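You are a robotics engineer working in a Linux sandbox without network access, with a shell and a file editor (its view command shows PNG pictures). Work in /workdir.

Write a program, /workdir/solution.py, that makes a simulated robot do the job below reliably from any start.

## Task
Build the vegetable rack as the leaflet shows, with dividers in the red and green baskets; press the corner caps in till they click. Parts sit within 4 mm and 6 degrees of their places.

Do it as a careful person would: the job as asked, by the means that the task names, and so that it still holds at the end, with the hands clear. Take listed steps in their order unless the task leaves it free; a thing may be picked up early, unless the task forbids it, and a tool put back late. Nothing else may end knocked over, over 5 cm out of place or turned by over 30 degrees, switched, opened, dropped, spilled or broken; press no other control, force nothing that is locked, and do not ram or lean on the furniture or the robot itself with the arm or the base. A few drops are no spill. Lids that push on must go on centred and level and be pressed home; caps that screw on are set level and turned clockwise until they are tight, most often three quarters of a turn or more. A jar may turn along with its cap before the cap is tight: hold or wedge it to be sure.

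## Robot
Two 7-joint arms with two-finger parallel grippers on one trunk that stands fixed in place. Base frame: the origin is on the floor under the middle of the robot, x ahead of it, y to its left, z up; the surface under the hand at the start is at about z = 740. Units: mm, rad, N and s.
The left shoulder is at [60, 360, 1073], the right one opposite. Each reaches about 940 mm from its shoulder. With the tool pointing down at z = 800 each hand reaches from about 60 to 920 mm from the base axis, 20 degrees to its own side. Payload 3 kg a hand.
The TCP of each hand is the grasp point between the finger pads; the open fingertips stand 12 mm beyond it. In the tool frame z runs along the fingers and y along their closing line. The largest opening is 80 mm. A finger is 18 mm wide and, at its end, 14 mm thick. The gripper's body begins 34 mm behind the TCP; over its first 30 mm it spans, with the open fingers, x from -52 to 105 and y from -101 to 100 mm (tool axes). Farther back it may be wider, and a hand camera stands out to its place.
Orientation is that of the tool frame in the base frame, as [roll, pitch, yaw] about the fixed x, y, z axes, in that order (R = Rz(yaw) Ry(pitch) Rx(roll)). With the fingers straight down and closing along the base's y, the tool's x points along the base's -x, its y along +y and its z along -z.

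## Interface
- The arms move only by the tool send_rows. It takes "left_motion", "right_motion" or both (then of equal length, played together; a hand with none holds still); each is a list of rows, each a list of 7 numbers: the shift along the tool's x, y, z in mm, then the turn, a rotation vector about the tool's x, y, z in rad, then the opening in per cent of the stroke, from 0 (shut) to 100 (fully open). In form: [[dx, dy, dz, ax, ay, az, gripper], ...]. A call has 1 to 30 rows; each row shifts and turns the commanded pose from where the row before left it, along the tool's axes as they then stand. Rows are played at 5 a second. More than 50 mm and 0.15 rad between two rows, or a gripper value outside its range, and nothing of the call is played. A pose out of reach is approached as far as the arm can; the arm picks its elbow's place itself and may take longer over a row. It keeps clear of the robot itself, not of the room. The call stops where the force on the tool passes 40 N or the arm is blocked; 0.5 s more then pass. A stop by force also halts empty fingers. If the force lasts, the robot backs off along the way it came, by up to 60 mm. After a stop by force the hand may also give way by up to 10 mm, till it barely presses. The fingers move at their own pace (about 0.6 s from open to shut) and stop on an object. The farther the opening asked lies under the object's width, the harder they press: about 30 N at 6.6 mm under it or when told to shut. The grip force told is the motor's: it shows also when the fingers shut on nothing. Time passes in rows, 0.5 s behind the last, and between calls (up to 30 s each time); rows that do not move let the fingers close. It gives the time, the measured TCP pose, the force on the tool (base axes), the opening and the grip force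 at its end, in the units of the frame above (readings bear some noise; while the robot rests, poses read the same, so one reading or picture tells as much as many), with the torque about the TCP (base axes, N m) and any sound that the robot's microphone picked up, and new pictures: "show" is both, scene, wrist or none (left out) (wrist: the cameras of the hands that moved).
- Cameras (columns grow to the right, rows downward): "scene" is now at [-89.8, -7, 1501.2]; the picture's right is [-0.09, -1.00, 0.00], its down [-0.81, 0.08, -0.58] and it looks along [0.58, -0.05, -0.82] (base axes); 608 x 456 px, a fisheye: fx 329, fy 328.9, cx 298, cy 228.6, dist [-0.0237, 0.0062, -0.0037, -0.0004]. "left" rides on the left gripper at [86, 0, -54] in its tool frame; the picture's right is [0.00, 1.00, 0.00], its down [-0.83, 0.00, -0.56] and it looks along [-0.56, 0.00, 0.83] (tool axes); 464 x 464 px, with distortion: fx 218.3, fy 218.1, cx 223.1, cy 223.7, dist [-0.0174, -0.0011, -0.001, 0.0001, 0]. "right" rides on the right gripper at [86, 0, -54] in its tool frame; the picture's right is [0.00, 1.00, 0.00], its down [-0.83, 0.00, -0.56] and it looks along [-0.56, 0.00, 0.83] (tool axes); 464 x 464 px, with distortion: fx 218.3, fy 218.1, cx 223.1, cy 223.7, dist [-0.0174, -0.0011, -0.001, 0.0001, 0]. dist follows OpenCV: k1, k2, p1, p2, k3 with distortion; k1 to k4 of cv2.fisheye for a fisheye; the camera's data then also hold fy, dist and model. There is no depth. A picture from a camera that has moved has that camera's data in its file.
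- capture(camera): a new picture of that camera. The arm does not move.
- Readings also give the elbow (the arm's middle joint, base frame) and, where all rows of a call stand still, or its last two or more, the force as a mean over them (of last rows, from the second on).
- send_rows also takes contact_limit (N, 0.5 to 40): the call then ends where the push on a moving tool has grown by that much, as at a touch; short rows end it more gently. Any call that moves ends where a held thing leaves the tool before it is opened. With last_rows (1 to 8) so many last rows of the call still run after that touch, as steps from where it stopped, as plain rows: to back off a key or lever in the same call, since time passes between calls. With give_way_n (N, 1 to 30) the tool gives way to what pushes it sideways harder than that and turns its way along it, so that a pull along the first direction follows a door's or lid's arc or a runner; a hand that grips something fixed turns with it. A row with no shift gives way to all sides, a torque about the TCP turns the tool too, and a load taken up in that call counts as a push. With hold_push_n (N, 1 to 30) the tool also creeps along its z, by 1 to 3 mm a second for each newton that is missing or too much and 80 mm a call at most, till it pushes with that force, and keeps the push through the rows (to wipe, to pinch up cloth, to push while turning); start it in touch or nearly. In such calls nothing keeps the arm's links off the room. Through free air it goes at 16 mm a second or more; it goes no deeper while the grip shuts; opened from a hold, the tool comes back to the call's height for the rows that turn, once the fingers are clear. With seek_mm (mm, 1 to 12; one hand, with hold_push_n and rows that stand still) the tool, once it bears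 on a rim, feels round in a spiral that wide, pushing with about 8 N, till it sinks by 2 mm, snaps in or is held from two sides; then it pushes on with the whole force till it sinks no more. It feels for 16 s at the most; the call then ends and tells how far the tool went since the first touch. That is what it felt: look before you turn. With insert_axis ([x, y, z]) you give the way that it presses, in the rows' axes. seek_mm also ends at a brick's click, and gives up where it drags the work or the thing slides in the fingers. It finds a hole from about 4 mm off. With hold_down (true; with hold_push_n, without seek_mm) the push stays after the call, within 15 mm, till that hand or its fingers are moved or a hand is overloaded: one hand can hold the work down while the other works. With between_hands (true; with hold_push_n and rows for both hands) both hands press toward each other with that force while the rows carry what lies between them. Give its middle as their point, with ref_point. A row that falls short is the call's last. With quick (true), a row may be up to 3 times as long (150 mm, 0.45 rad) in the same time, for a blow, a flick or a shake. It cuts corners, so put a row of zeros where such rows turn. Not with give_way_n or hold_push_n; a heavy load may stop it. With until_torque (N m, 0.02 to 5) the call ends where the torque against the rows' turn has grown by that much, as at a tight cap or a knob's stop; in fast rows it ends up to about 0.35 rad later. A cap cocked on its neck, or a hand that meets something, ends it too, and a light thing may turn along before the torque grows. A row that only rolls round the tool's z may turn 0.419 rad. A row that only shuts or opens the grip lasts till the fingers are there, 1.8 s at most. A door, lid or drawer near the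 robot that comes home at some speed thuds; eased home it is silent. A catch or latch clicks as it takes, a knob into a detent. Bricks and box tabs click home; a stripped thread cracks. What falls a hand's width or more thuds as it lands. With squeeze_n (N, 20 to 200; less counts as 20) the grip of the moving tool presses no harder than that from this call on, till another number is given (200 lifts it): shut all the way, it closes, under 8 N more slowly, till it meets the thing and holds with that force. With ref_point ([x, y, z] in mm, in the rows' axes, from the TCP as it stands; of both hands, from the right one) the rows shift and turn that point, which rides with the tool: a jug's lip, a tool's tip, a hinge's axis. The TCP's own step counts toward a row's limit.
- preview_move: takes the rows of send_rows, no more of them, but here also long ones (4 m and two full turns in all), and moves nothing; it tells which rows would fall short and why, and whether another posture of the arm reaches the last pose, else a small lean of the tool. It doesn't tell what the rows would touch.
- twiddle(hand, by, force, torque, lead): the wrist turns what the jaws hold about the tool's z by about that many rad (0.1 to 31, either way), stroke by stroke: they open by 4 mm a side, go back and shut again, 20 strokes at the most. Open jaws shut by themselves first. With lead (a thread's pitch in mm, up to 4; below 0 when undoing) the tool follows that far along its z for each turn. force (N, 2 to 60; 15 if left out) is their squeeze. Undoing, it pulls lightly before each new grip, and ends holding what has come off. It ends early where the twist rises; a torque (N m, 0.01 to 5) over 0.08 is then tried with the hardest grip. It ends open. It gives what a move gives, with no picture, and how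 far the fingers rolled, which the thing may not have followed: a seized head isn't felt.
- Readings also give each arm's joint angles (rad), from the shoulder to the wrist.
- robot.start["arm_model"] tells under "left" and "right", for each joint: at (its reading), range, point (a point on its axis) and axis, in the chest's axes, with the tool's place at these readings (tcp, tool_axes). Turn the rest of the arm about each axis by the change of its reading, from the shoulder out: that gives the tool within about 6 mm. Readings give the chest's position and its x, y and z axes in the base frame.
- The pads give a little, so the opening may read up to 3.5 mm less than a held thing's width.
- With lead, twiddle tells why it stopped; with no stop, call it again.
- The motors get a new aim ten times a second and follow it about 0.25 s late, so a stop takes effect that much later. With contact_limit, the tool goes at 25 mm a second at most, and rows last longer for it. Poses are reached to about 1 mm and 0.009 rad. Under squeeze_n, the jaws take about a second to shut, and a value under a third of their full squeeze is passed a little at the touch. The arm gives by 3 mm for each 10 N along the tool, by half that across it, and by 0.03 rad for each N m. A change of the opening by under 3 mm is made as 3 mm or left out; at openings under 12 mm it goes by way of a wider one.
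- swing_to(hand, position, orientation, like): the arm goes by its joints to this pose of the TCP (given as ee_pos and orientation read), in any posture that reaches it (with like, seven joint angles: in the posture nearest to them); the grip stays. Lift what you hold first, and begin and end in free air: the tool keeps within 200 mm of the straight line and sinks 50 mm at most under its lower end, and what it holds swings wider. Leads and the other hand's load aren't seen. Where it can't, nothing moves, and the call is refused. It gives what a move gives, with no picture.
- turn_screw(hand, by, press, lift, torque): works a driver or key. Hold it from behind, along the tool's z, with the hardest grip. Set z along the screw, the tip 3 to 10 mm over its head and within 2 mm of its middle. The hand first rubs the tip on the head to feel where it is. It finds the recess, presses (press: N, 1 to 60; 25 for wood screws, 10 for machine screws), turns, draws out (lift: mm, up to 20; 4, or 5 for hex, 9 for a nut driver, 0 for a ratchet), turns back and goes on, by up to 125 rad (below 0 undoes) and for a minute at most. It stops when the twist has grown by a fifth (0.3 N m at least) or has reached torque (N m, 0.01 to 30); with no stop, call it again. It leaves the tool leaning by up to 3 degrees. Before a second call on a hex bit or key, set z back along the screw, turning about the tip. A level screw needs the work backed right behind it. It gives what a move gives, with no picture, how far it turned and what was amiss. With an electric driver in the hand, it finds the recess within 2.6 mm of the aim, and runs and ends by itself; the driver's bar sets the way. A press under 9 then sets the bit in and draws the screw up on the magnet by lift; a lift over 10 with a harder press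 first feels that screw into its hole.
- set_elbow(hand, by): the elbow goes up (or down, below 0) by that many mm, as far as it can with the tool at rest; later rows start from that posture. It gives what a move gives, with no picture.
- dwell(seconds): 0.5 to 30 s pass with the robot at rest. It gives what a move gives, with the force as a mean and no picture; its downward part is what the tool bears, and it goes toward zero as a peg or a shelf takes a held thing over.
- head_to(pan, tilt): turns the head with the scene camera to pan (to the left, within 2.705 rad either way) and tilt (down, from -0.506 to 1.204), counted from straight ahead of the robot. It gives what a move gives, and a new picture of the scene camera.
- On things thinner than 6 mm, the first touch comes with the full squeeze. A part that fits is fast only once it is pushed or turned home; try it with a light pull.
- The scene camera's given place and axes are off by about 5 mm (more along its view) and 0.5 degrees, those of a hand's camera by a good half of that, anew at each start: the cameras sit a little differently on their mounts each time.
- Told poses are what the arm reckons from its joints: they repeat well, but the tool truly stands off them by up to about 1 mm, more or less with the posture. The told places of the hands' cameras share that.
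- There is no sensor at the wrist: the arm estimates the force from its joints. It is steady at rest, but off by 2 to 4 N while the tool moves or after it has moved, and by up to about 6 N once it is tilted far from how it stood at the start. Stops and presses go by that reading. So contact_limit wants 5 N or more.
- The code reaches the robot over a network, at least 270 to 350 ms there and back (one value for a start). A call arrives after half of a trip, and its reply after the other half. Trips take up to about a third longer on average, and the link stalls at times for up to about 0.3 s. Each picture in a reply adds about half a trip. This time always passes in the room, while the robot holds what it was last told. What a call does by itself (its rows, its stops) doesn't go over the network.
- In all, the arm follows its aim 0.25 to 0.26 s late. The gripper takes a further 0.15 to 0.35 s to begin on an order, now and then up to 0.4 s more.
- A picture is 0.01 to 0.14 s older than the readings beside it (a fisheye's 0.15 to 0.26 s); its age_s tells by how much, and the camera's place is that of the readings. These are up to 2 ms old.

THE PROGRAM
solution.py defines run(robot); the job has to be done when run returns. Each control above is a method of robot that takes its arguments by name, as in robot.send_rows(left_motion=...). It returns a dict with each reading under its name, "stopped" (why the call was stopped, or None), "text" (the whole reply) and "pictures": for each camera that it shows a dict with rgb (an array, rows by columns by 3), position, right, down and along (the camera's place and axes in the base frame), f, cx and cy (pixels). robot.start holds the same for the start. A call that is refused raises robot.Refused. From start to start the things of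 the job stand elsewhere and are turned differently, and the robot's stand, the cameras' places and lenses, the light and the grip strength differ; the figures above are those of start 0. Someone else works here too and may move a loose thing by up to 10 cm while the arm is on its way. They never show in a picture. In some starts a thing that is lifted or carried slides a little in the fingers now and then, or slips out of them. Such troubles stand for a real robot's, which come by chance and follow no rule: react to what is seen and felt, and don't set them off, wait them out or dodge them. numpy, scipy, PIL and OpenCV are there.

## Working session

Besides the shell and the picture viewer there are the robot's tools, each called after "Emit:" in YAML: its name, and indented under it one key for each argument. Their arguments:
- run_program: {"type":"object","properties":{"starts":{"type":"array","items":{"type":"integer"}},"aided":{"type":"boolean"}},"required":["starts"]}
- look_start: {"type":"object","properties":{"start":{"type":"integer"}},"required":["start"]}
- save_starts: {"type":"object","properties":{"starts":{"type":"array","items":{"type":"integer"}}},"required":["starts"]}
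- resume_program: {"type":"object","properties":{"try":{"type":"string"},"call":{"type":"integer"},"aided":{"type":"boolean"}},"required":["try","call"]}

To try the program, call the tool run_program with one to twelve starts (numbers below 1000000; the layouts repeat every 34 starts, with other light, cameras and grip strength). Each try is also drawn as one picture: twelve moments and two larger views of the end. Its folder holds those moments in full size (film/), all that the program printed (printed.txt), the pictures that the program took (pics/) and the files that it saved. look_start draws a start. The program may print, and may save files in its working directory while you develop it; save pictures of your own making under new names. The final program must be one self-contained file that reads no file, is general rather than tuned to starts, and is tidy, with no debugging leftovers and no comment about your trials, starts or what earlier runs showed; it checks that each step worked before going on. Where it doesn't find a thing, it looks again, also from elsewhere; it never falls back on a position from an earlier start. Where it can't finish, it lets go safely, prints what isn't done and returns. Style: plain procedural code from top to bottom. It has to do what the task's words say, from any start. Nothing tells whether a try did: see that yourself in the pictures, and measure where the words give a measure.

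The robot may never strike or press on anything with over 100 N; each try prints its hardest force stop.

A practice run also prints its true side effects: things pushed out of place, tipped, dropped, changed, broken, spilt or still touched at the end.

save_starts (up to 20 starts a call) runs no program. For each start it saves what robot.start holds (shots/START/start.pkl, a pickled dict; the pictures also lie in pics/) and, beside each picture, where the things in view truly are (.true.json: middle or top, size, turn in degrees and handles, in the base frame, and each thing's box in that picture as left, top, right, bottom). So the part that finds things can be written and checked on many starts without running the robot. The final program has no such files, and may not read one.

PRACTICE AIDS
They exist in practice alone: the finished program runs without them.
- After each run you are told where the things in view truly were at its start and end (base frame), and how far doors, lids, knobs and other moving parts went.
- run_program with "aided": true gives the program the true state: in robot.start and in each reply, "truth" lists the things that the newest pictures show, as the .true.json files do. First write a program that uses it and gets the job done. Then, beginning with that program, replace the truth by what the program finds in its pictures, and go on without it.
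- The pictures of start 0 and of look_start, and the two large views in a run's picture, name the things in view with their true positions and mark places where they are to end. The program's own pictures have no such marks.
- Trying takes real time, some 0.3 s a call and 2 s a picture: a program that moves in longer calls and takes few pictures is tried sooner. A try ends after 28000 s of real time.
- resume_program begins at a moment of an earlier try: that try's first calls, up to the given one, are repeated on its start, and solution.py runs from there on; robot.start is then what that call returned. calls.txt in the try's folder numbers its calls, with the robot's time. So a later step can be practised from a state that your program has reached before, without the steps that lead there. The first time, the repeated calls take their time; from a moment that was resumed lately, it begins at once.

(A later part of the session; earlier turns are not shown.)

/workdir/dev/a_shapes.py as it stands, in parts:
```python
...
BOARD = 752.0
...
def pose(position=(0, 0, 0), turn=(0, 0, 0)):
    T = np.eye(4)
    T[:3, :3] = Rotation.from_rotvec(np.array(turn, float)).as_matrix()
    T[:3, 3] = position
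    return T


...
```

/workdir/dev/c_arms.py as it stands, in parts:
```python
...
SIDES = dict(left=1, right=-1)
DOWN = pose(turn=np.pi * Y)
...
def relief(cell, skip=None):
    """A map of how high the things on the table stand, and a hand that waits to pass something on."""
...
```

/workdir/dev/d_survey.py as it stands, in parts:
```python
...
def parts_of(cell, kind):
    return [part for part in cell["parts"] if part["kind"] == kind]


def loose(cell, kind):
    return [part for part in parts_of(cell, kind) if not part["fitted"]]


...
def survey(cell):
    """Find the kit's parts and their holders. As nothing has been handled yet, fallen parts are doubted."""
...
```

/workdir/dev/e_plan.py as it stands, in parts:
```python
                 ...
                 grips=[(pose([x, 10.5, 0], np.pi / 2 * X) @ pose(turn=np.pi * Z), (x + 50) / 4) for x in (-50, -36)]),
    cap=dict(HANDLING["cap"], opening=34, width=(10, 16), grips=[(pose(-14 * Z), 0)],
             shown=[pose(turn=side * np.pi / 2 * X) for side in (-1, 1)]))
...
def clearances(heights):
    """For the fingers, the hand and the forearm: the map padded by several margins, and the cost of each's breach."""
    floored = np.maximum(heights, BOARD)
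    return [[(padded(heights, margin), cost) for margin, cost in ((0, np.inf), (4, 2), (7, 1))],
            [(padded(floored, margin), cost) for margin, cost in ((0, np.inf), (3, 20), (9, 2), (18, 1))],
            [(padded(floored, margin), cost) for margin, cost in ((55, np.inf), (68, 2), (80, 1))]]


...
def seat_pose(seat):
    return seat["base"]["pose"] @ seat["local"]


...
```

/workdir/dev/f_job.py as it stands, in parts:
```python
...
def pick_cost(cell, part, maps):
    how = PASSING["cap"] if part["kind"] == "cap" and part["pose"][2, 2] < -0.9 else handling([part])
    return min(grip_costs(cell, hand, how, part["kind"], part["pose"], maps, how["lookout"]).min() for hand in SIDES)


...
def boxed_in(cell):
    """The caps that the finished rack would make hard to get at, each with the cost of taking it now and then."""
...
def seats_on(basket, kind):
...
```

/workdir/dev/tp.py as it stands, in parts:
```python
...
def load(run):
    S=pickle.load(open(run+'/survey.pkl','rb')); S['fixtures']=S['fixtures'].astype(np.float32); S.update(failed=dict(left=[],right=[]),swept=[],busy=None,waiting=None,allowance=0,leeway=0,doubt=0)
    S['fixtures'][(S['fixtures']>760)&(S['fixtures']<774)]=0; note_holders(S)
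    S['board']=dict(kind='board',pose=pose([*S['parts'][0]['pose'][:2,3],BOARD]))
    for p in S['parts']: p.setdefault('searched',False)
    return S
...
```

Emit:
resume_program:
  try: "060_start463"
  call: 101
  aided: true

```text
start 463: the program ran to its end; ended at 515 s after 90 calls; force stops 0; side effects: none; picture: runs/064_start463/film.png
truly, at the start (base frame, mm): yellow rack basket middle [638.0, 276.0, 777.0], turned 81.0 degrees; green rack basket middle [642.0, -444.0, 777.0], turned 4.0 degrees; rack post middle [485.0, 70.0, 800.0], turned -90.0 degrees; rack post middle [485.0, 135.0, 800.0], turned -90.0 degrees; rack post middle [415.0, 70.0, 800.0], turned -90.0 degrees; rack post middle [415.0, 135.0, 800.0], turned -90.0 degrees; rack post middle [485.0, -230.0, 800.0], turned -90.0 degrees; rack post middle [485.0, -295.0, 800.0], turned -90.0 degrees; rack post middle [415.0, -230.0, 800.0], turned -90.0 degrees; rack post middle [415.0, -295.0, 800.0], turned -90.0 degrees; basket divider middle [450.0, -5.0, 780.0], turned -90.0 degrees; basket divider middle [450.0, -55.0, 780.0], turned -90.0 degrees; basket divider middle [450.0, -105.0, 780.0], turned -90.0 degrees; basket divider middle [450.0, -155.0, 780.0], turned -90.0 degrees; corner cap middle [453.0, 251.0, 765.0], turned 14.0 degrees; corner cap middle [357.0, 194.0, 753.0], turned 116.0 degrees
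truly, at the end (base frame, mm): yellow rack basket middle [638.0, 276.0, 777.0], turned 81.0 degrees; green rack basket middle [642.0, -444.0, 777.0], turned 4.0 degrees; rack post middle [483.0, 46.0, 763.0], turned -106.0 degrees; rack post middle [564.0, -184.0, 840.0], turned -121.0 degrees; rack post middle [680.0, -183.0, 840.0], turned -120.0 degrees; rack post middle [562.0, 22.0, 840.0], turned -90.0 degrees; rack post middle [677.0, 23.0, 840.0], turned -72.0 degrees; rack post middle [485.0, -295.0, 800.0], turned -90.0 degrees; rack post middle [415.0, -230.0, 800.0], turned -90.0 degrees; rack post middle [415.0, -295.0, 800.0], turned -90.0 degrees; basket divider middle [450.0, -5.0, 780.0], turned -90.0 degrees; basket divider middle [620.0, -44.0, 792.0], turned -90.0 degrees; basket divider middle [621.0, -117.0, 792.0], turned -90.0 degrees; basket divider middle [450.0, -155.0, 780.0], turned -90.0 degrees; corner cap middle [453.0, 251.0, 765.0], turned 14.0 degrees; corner cap middle [357.0, 194.0, 753.0], turned 116.0 degrees
Trying again, as the right arm stopped: stopped in row 7 (right hand): the held thing left the tool; the commanded pose is now the measured one.
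caps [array([ 422., -467.,  764.]), array([452., 251., 764.]), array([357., 193., 752.]), array([511., -75., 767.])]
```

```bash
cd /workdir/runs; grep -n "NOTE\|HITCH\|^PLAN\|^PRE cap\|^HELD cap" 064_start463/log.txt | grep -v "NOTE search\|NOTE rack" | cut -c1-170 | head -50; cd ../dev; sed -n '/^def finger_boxes/,/^def finger_cloud/p' a_shapes.py; sed -n 1,30p t93.py
```

```text
22:NOTE found cap 0.74 [510.65 -74.58 766.81] -1.0 | err [ 153.64 -268.58   12.31] tilt 0/0
23:PLAN post right 1.8 [484.38  70.1  800.04] [ 677.33 -183.1   840.  ] [-0.52  0.   -0.   -0.5  -0.   -0.  ] [ 0.  0. 19.]
30:HITCH the right arm stopped: stopped in row 7 (right hand): the held thing left the tool; the commanded pose is now the measured one
56:NOTE found post 0.86 [481.86  46.45 763.5 ] -0.0 | err [-1.14  0.45  0.5 ] tilt 90/90
57:PLAN post left inf [481.86  46.45 763.5 ] [ 677.41 -182.97  840.  ] [-2.76  0.25 -0.62  2.29  0.68  0.59] [ 0.  0. 19.]
58:PLAN post right -2.5 [414.88  69.72 800.02] [ 677.41 -182.97  840.  ] [-0.43 -0.   -0.   -0.5  -0.   -0.  ] [ 0.  0. 19.]
77:PLAN post left inf [481.86  46.45 763.5 ] [ 561.53 -182.28  840.  ] [-2.76  0.25 -0.62 -3.89  0.61  0.66] [ 0.  0. 19.]
78:PLAN post right 3.1 [484.26 134.82 800.09] [ 561.53 -182.28  840.  ] [-0.45 -0.    0.   -0.44 -0.    0.  ] [ 0.  0. 19.]
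95:PLAN post left inf [481.86  46.45 763.5 ] [561.97  23.01 840.  ] [-2.76  0.25 -0.62  2.16  0.75  0.5 ] [ 0.  0. 19.]
96:PLAN post left 5.8 [414.56 134.38 800.01] [561.97  23.01 840.  ] [-0.48 -0.   -0.   -0.46 -0.   -0.  ] [ 0.  0. 19.]
def finger_boxes(width):
    gap = width / 2
    tiers = ((9, 0, 14, -8, 12), (10, 8, 22, -20, -8), (11, 13, 29, -34, -20))
    return [box(-half, half, s * (gap + inner), s * (gap + outer), z0, z1)
            for half, inner, outer, z0, z1 in tiers for s in (-1, 1)]


def finger_cloud(width):
from tp import *
run='/workdir/runs/060_start460'
E=events(run,'PRE','cap'); l,r=E[-1]; print(l, r['cam'], r['n'])
fs=sorted(glob.glob(run+'/pics/*.png')); R=records(run); i=[k for k,x in enumerate(R) if x['n']==r['n']][0]; print(len(fs),len(R),i)
f=fs[i+len(fs)-len(R)]; print(f)
ims=[np.array(Image.open(g).convert('RGB').resize((696,696),Image.LANCZOS)) for g in (fs[i+len(fs)-len(R)-1],f)]
sheet(ims,2)
```

```bash
cd /workdir/dev; cat > t94.py <<'E'
import pickle, numpy as np
src=''.join(open(f).read() for f in 'a_shapes.py b_vision.py c_arms.py d_survey.py e_plan.py f_job.py'.split())
exec(src)
def log(*a): print(*a)
np.set_printoptions(precision=1, suppress=True, linewidth=200)
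S = pickle.load(open("/workdir/runs/060_start463/survey.pkl", "rb"))
cell = dict(S, clicks=0, busy="right", waiting=None, allowance=0, fixtures=S["fixtures"].astype(np.float32), opening=dict.fromkeys(SIDES, 80), failed={hand: [] for hand in SIDES}, leeway=0, doubt=0, swept=[])
cell["board"] = dict(kind="board", pose=pose([*parts_of(cell, "red")[0]["pose"][:2, 3], BOARD]))
all_seats = {k: seats_on(parts_of(cell, "red")[0], k) for k in ("post", "divider")}
near = lambda k, xy: min(loose(cell, k), key=lambda p: np.hypot(*(p["pose"][:2, 3] - xy)))
cap=near('cap',(496,-187)); cap['pose']=pose([510.65,-74.58,766.81])@DOWN; cap['searched']=True
def show(tag): print(tag, [(c['pose'][:3,3],round(a,1),round(b,1)) for c,a,b in boxed_in(cell)], pick_cost(cell,cap,clearances(cell['fixtures'])), pick_cost(cell,cap,clearances(relief(cell))), pick_cost(cell,cap,clearances(relief(cell,cap))))
show('start')
for k,a,b in [('divider',(450,-105),(619,-116)),('divider',(450,-55),(619,-43)),('post',(485,-230),(678,23)),('post',(484,70),(677,-183)),('post',(484,135),(561,-183)),('post',(414,135),(561,23))]:
    p, s = near(k, a), min(all_seats[k], key=lambda s: np.hypot(*(seat_pose(s)[:2, 3] - b)))
    p["pose"], p["fitted"], s["filled"] = seat_pose(s), True, True
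    show((k,b))
E
python3 t94.py; sed -n '/^def relief/,/^def /p' c_arms.py b_vision.py a_shapes.py
```

```text
start [(array([510.6, -74.6, 766.8]), np.float64(inf), np.float64(inf))] 1.3429869076825565 inf inf
('divider', (619, -116)) [(array([510.6, -74.6, 766.8]), np.float64(inf), np.float64(inf))] 1.3429869076825565 inf inf
('divider', (619, -43)) [(array([510.6, -74.6, 766.8]), np.float64(inf), np.float64(inf))] 1.3429869076825565 inf inf
('post', (678, 23)) [(array([510.6, -74.6, 766.8]), np.float64(inf), np.float64(inf))] 1.3429869076825565 inf inf
('post', (677, -183)) [(array([510.6, -74.6, 766.8]), np.float64(inf), np.float64(inf))] 1.3429869076825565 inf inf
('post', (561, -183)) [(array([510.6, -74.6, 766.8]), np.float64(inf), np.float64(inf))] 1.3429869076825565 inf inf
('post', (561, 23)) [(array([510.6, -74.6, 766.8]), np.float64(inf), np.float64(inf))] 1.3429869076825565 inf inf
def relief(cell, skip=None):
    """A map of how high the things on the table stand, and a hand that waits to pass something on."""
    heights = cell["fixtures"].copy()
    if cell["waiting"]:
        cloud = np.vstack([HAND_CLOUD, finger_cloud(jaw_width(cell, cell["waiting"]))])
        add_to_map(heights, apply(tool_pose(cell, cell["waiting"]), cloud))
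    for part in cell["parts"]:
        if part is not skip:
            add_to_map(heights, apply(part["pose"], SHAPES[part["kind"]]["cloud"]))
    return heights - cell["leeway"]


def backdrop(view, centre):
```

```bash
cd /workdir/dev; for v in 'opening=24, width=(10, 16), grips=[(pose(-14 * Z), 0)]' 'opening=24, width=(10, 16), grips=[(pose(-14 * Z), 0), (pose(-18 * Z), 6)]'; do sed "s/^exec(src)/exec(src.replace('opening=34, width=(10, 16), grips=[(pose(-14 * Z), 0)]', '$v'))/" t94.py > t95.py; python3 t95.py; echo; done; grep -n "cap" a_shapes.py | head -20
```

```text
start [(array([510.6, -74.6, 766.8]), np.float64(inf), np.float64(inf))] 1.3429869076825565 inf inf
('divider', (619, -116)) [(array([510.6, -74.6, 766.8]), np.float64(inf), np.float64(inf))] 1.3429869076825565 inf inf
('divider', (619, -43)) [(array([510.6, -74.6, 766.8]), np.float64(inf), np.float64(inf))] 1.3429869076825565 inf inf
('post', (678, 23)) [(array([510.6, -74.6, 766.8]), np.float64(inf), np.float64(inf))] 1.3429869076825565 inf inf
('post', (677, -183)) [(array([510.6, -74.6, 766.8]), np.float64(inf), np.float64(inf))] 1.3429869076825565 inf inf
('post', (561, -183)) [(array([510.6, -74.6, 766.8]), np.float64(inf), np.float64(inf))] 1.3429869076825565 inf inf
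('post', (561, 23)) [(array([510.6, -74.6, 766.8]), np.float64(inf), np.float64(inf))] 1.3429869076825565 inf inf

start [(array([510.6, -74.6, 766.8]), np.float64(inf), np.float64(inf))] 1.3429869076825565 inf inf
('divider', (619, -116)) [(array([510.6, -74.6, 766.8]), np.float64(inf), np.float64(inf))] 1.3429869076825565 inf inf
('divider', (619, -43)) [(array([510.6, -74.6, 766.8]), np.float64(4.4), np.float64(inf))] 1.3429869076825565 4.355707970711329 4.355707970711329
('post', (678, 23)) [(array([510.6, -74.6, 766.8]), np.float64(4.4), np.float64(inf))] 1.3429869076825565 4.355707970711329 4.355707970711329
('post', (677, -183)) [(array([510.6, -74.6, 766.8]), np.float64(4.4), np.float64(inf))] 1.3429869076825565 4.355707970711329 4.355707970711329
('post', (561, -183)) [(array([510.6, -74.6, 766.8]), np.float64(4.4), np.float64(inf))] 1.3429869076825565 4.355707970711329 4.355707970711329
('post', (561, 23)) [(array([510.6, -74.6, 766.8]), np.float64(4.4), np.float64(inf))] 1.3429869076825565 4.355707970711329 4.355707970711329

1:"""Build the vegetable rack: dividers, posts, baskets and caps in the leaflet's order.
38:KIT = dict(red=1, yellow=1, green=1, divider=4, post=8, cap=4)
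198:SHAPES["cap"] = lathe_shape(CAP_PROFILE, circle_creases(9.7, 15 * Z, count=40))
216:HOLDERS = dict(post=DISC - 32.5 * Z, cap=DISC - 2 * Z, divider=box_points(box(-67, 67, -6, 6, -8, -8), 2.0))
```

```bash
cd /workdir/dev; grep -n "CAP_PROFILE =" -A2 a_shapes.py; sed -i 's/opening=34, width=(10, 16), grips=\[(pose(-14 \* Z), 0)\],/opening=26, width=(9, 16), grips=[(pose(-14 * Z), 0), (pose(-17.5 * Z), 6)],/' e_plan.py; grep -n "opening=26" e_plan.py; python3 t94.py; ./mk.sh a_shapes.py b_vision.py c_arms.py d_survey.py e_plan.py f_job.py y_tmp.py z_debug.py
```

```text
36:CAP_PROFILE = [(0, -12), (4.8, -12), (7, -8.5), (7, 0), (12.5, 0), (12.5, 10), (9.7, 15), (0, 15)]
37-BASKETS = ("red", "yellow", "green")
38-KIT = dict(red=1, yellow=1, green=1, divider=4, post=8, cap=4)
51:    cap=dict(HANDLING["cap"], opening=26, width=(9, 16), grips=[(pose(-14 * Z), 0), (pose(-17.5 * Z), 6)],
start [(array([510.6, -74.6, 766.8]), np.float64(inf), np.float64(inf))] 1.3429869076825565 inf inf
('divider', (619, -116)) [(array([510.6, -74.6, 766.8]), np.float64(inf), np.float64(inf))] 1.3429869076825565 inf inf
('divider', (619, -43)) [(array([510.6, -74.6, 766.8]), np.float64(4.4), np.float64(inf))] 1.3429869076825565 4.355707970711329 4.355707970711329
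('post', (678, 23)) [(array([510.6, -74.6, 766.8]), np.float64(4.4), np.float64(inf))] 1.3429869076825565 4.355707970711329 4.355707970711329
('post', (677, -183)) [(array([510.6, -74.6, 766.8]), np.float64(4.4), np.float64(inf))] 1.3429869076825565 4.355707970711329 4.355707970711329
('post', (561, -183)) [(array([510.6, -74.6, 766.8]), np.float64(4.4), np.float64(inf))] 1.3429869076825565 4.355707970711329 4.355707970711329
('post', (561, 23)) [(array([510.6, -74.6, 766.8]), np.float64(4.4), np.float64(inf))] 1.3429869076825565 4.355707970711329 4.355707970711329
built
```

```bash
cd /workdir/dev; sed -i 's/(pose(-17.5 \* Z), 6)\]/(pose(-17.5 * Z), 15)]/' e_plan.py; ./mk.sh a_shapes.py b_vision.py c_arms.py d_survey.py e_plan.py f_job.py y_tmp.py z_debug.py
```

```text
built
```

Emit:
resume_program:
  try: "060_start463"
  call: 101
  aided: true

```text
start 463: the program ran to its end; ended at 478 s after 83 calls; force stops 0; side effects: none; picture: runs/065_start463/film.png
truly, at the start (base frame, mm): yellow rack basket middle [638.0, 276.0, 777.0], turned 81.0 degrees; green rack basket middle [642.0, -444.0, 777.0], turned 4.0 degrees; rack post middle [485.0, 70.0, 800.0], turned -90.0 degrees; rack post middle [485.0, 135.0, 800.0], turned -90.0 degrees; rack post middle [415.0, 70.0, 800.0], turned -90.0 degrees; rack post middle [415.0, 135.0, 800.0], turned -90.0 degrees; rack post middle [485.0, -230.0, 800.0], turned -90.0 degrees; rack post middle [485.0, -295.0, 800.0], turned -90.0 degrees; rack post middle [415.0, -230.0, 800.0], turned -90.0 degrees; rack post middle [415.0, -295.0, 800.0], turned -90.0 degrees; basket divider middle [450.0, -5.0, 780.0], turned -90.0 degrees; basket divider middle [450.0, -55.0, 780.0],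 turned -90.0 degrees; basket divider middle [450.0, -105.0, 780.0], turned -90.0 degrees; basket divider middle [450.0, -155.0, 780.0], turned -90.0 degrees; corner cap middle [453.0, 251.0, 765.0], turned 14.0 degrees; corner cap middle [357.0, 194.0, 753.0], turned 116.0 degrees
truly, at the end (base frame, mm): yellow rack basket middle [638.0, 276.0, 777.0], turned 81.0 degrees; green rack basket middle [642.0, -444.0, 777.0], turned 4.0 degrees; rack post middle [679.0, -183.0, 840.0], turned -120.0 degrees; rack post middle [562.0, 22.0, 840.0], turned -105.0 degrees; rack post middle [415.0, 70.0, 800.0], turned -90.0 degrees; rack post middle [415.0, 135.0, 800.0], turned -90.0 degrees; rack post middle [678.0, 23.0, 840.0], turned -72.0 degrees; rack post middle [485.0, -295.0, 800.0], turned -90.0 degrees; rack post middle [562.0, -183.0, 840.0], turned -90.0 degrees; rack post middle [415.0, -295.0, 800.0], turned -90.0 degrees; basket divider middle [450.0, -5.0, 780.0], turned -90.0 degrees; basket divider middle [620.0, -43.0, 792.0], turned -90.0 degrees; basket divider middle [621.0, -116.0, 792.0], turned -90.0 degrees; basket divider middle [450.0, -155.0, 780.0], turned -90.0 degrees; corner cap middle [453.0, 251.0, 765.0], turned 14.0 degrees; corner cap middle [357.0, 194.0, 753.0], turned 116.0 degrees
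caps [array([ 422., -467.,  764.]), array([452., 251., 764.]), array([357., 193., 752.]), array([415., 209., 764.])]
```

```bash
cd /workdir/runs; grep -n "NOTE\|HITCH\|^PLAN\|^PRE cap\|^HELD cap\|^DOWN cap" 065_start463/log.txt | grep -v "NOTE search\|NOTE rack" | cut -c1-170 | head -30; cd ../dev; python3 final.py; cp ../solution.py old/final066.py; mkdir -p old/r066; cp a_shapes.py b_vision.py c_arms.py d_survey.py e_plan.py f_job.py old/r066/; diff old/final058.py ../solution.py
```

```text
22:NOTE found cap 0.74 [510.89 -74.71 766.92] -1.0 | err [ 153.89 -268.71   12.42] tilt 0/0
23:PLAN post right 1.8 [484.38  70.1  800.04] [ 677.3  -183.02  840.  ] [-0.52  0.   -0.   -0.5  -0.   -0.  ] [ 0.  0. 19.]
40:PLAN post right 7.3 [ 415.15 -229.83  799.9 ] [ 561.53 -182.47  840.  ] [-0.43 -0.   -0.   -0.44 -0.    0.  ] [ 0.  0. 19.]
57:PLAN cap right 41.5 [510.89 -74.71 766.92] [ 500.    -80.05 1020.  ] [ 0.56  0.   -0.   -1.03  1.35 -0.8 ] [  0.    0.  -17.5]
60:PRE cap 0.77 True [-0.28  0.3   0.06] | err [ 153.61 -268.41   12.48] tilt 0/0
65:PLAN cap left 17.4 [ 500.6   -80.2  1019.44] [414.56 209.38 764.  ] [-0.8  -0.7  -0.67  1.71 -0.59 -0.08] [-1.13  0.   16.99]
68:PRE cap 0.59 True [0.12 0.05 0.11] | err [ 143.73 -272.65  266.56] tilt 90/0
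77:HELD cap 0.79 [-0.75 -0.01 -2.41] [-0.    0.04 -0.  ] | err [-38.23 -40.01  60.08] tilt 2/0
80:DOWN cap False True -1.2
83:PLAN post left 4.5 [484.26 134.82 800.09] [562.03  22.95 840.  ] [-0.3  -0.   -0.   -0.46 -0.   -0.  ] [ 0.  0. 19.]
1570 33 def lay_open(cell, parts, seats):
1811 lines
1188c1188
<     cap=dict(HANDLING["cap"], opening=34, width=(10, 16), grips=[(pose(-14 * Z), 0)],
---
>     cap=dict(HANDLING["cap"], opening=26, width=(9, 16), grips=[(pose(-14 * Z), 0), (pose(-17.5 * Z), 15)],
1333c1333,1335
<         T, quality = settle([look(cell, hand)], kind, part["pose"], 6, screens(cell, part))
---
>         view, others = look(cell, hand), screens(cell, part)
>         T, quality = settle([view], kind, part["pose"], 2 if cell["waiting"] else 6, others)
>         in_sight = unhidden(view, apply(part["pose"], SHAPES[kind]["cloud"]), others).mean() > 0.6
1336c1338
<         elif quality < 0.3 or not part["searched"]:
---
>         elif in_sight and quality < 0.3 or not part["searched"]:
1627c1629
<     how = handling([part])
---
>     how = PASSING["cap"] if part["kind"] == "cap" and part["pose"][2, 2] < -0.9 else handling([part])
1643c1645
<             awkward = min(pick_cost(cell, dict(part, pose=end), maps), 30)
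---
>             awkward = min(pick_cost(cell, dict(part, pose=end), maps), 45)
1650c1652,1653
<     The fingertips push it from behind, low and squarely if they can, or else drag it along by its top.
---
>     The fingertips push it from behind, low and squarely if they can, or else drag it along by its top,
>     reaching deeper for that where they have been before.
1654a1658
>     spine = part["pose"][:3, 2 * (kind == "post")] * [1, 1, 0]
1659,1660c1663,1664
<         strokes += [(foot + along * way + aside * side + (height + 1.5) * Z, 4, length, 35 + abs(aside))
<                     for along, aside in grid(span(18 * (kind == "post"), 18), span(6, 6))]
---
>         strokes += [(foot + along * spine + aside * side + (height + 1.5) * Z, 4, length, 32 + abs(aside))
>                     for along, aside in grid(span(28 * (kind != "cap"), 28), span(6, 6))]
1663c1667,1668
<             cost += outcome + 15 * sum(np.linalg.norm(tip - tried) < 10 for tried in cell["swept"])
---
>             tries = sum(np.linalg.norm(tip - tried) < 10 for tried in cell["swept"])
>             cost, dip = cost + outcome + 15 * tries, min(dip * (1 + tries), height + 1, 9)
1676c1681
<     follow(cell, hand, [path[0]], 3.0, contact_limit=8)
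---
>     follow(cell, hand, [path[0]], 1.5, contact_limit=7)
1721a1727,1728
>     elif caps and rings and last_chance:
>         hand_over(cell, caps, rings)
```

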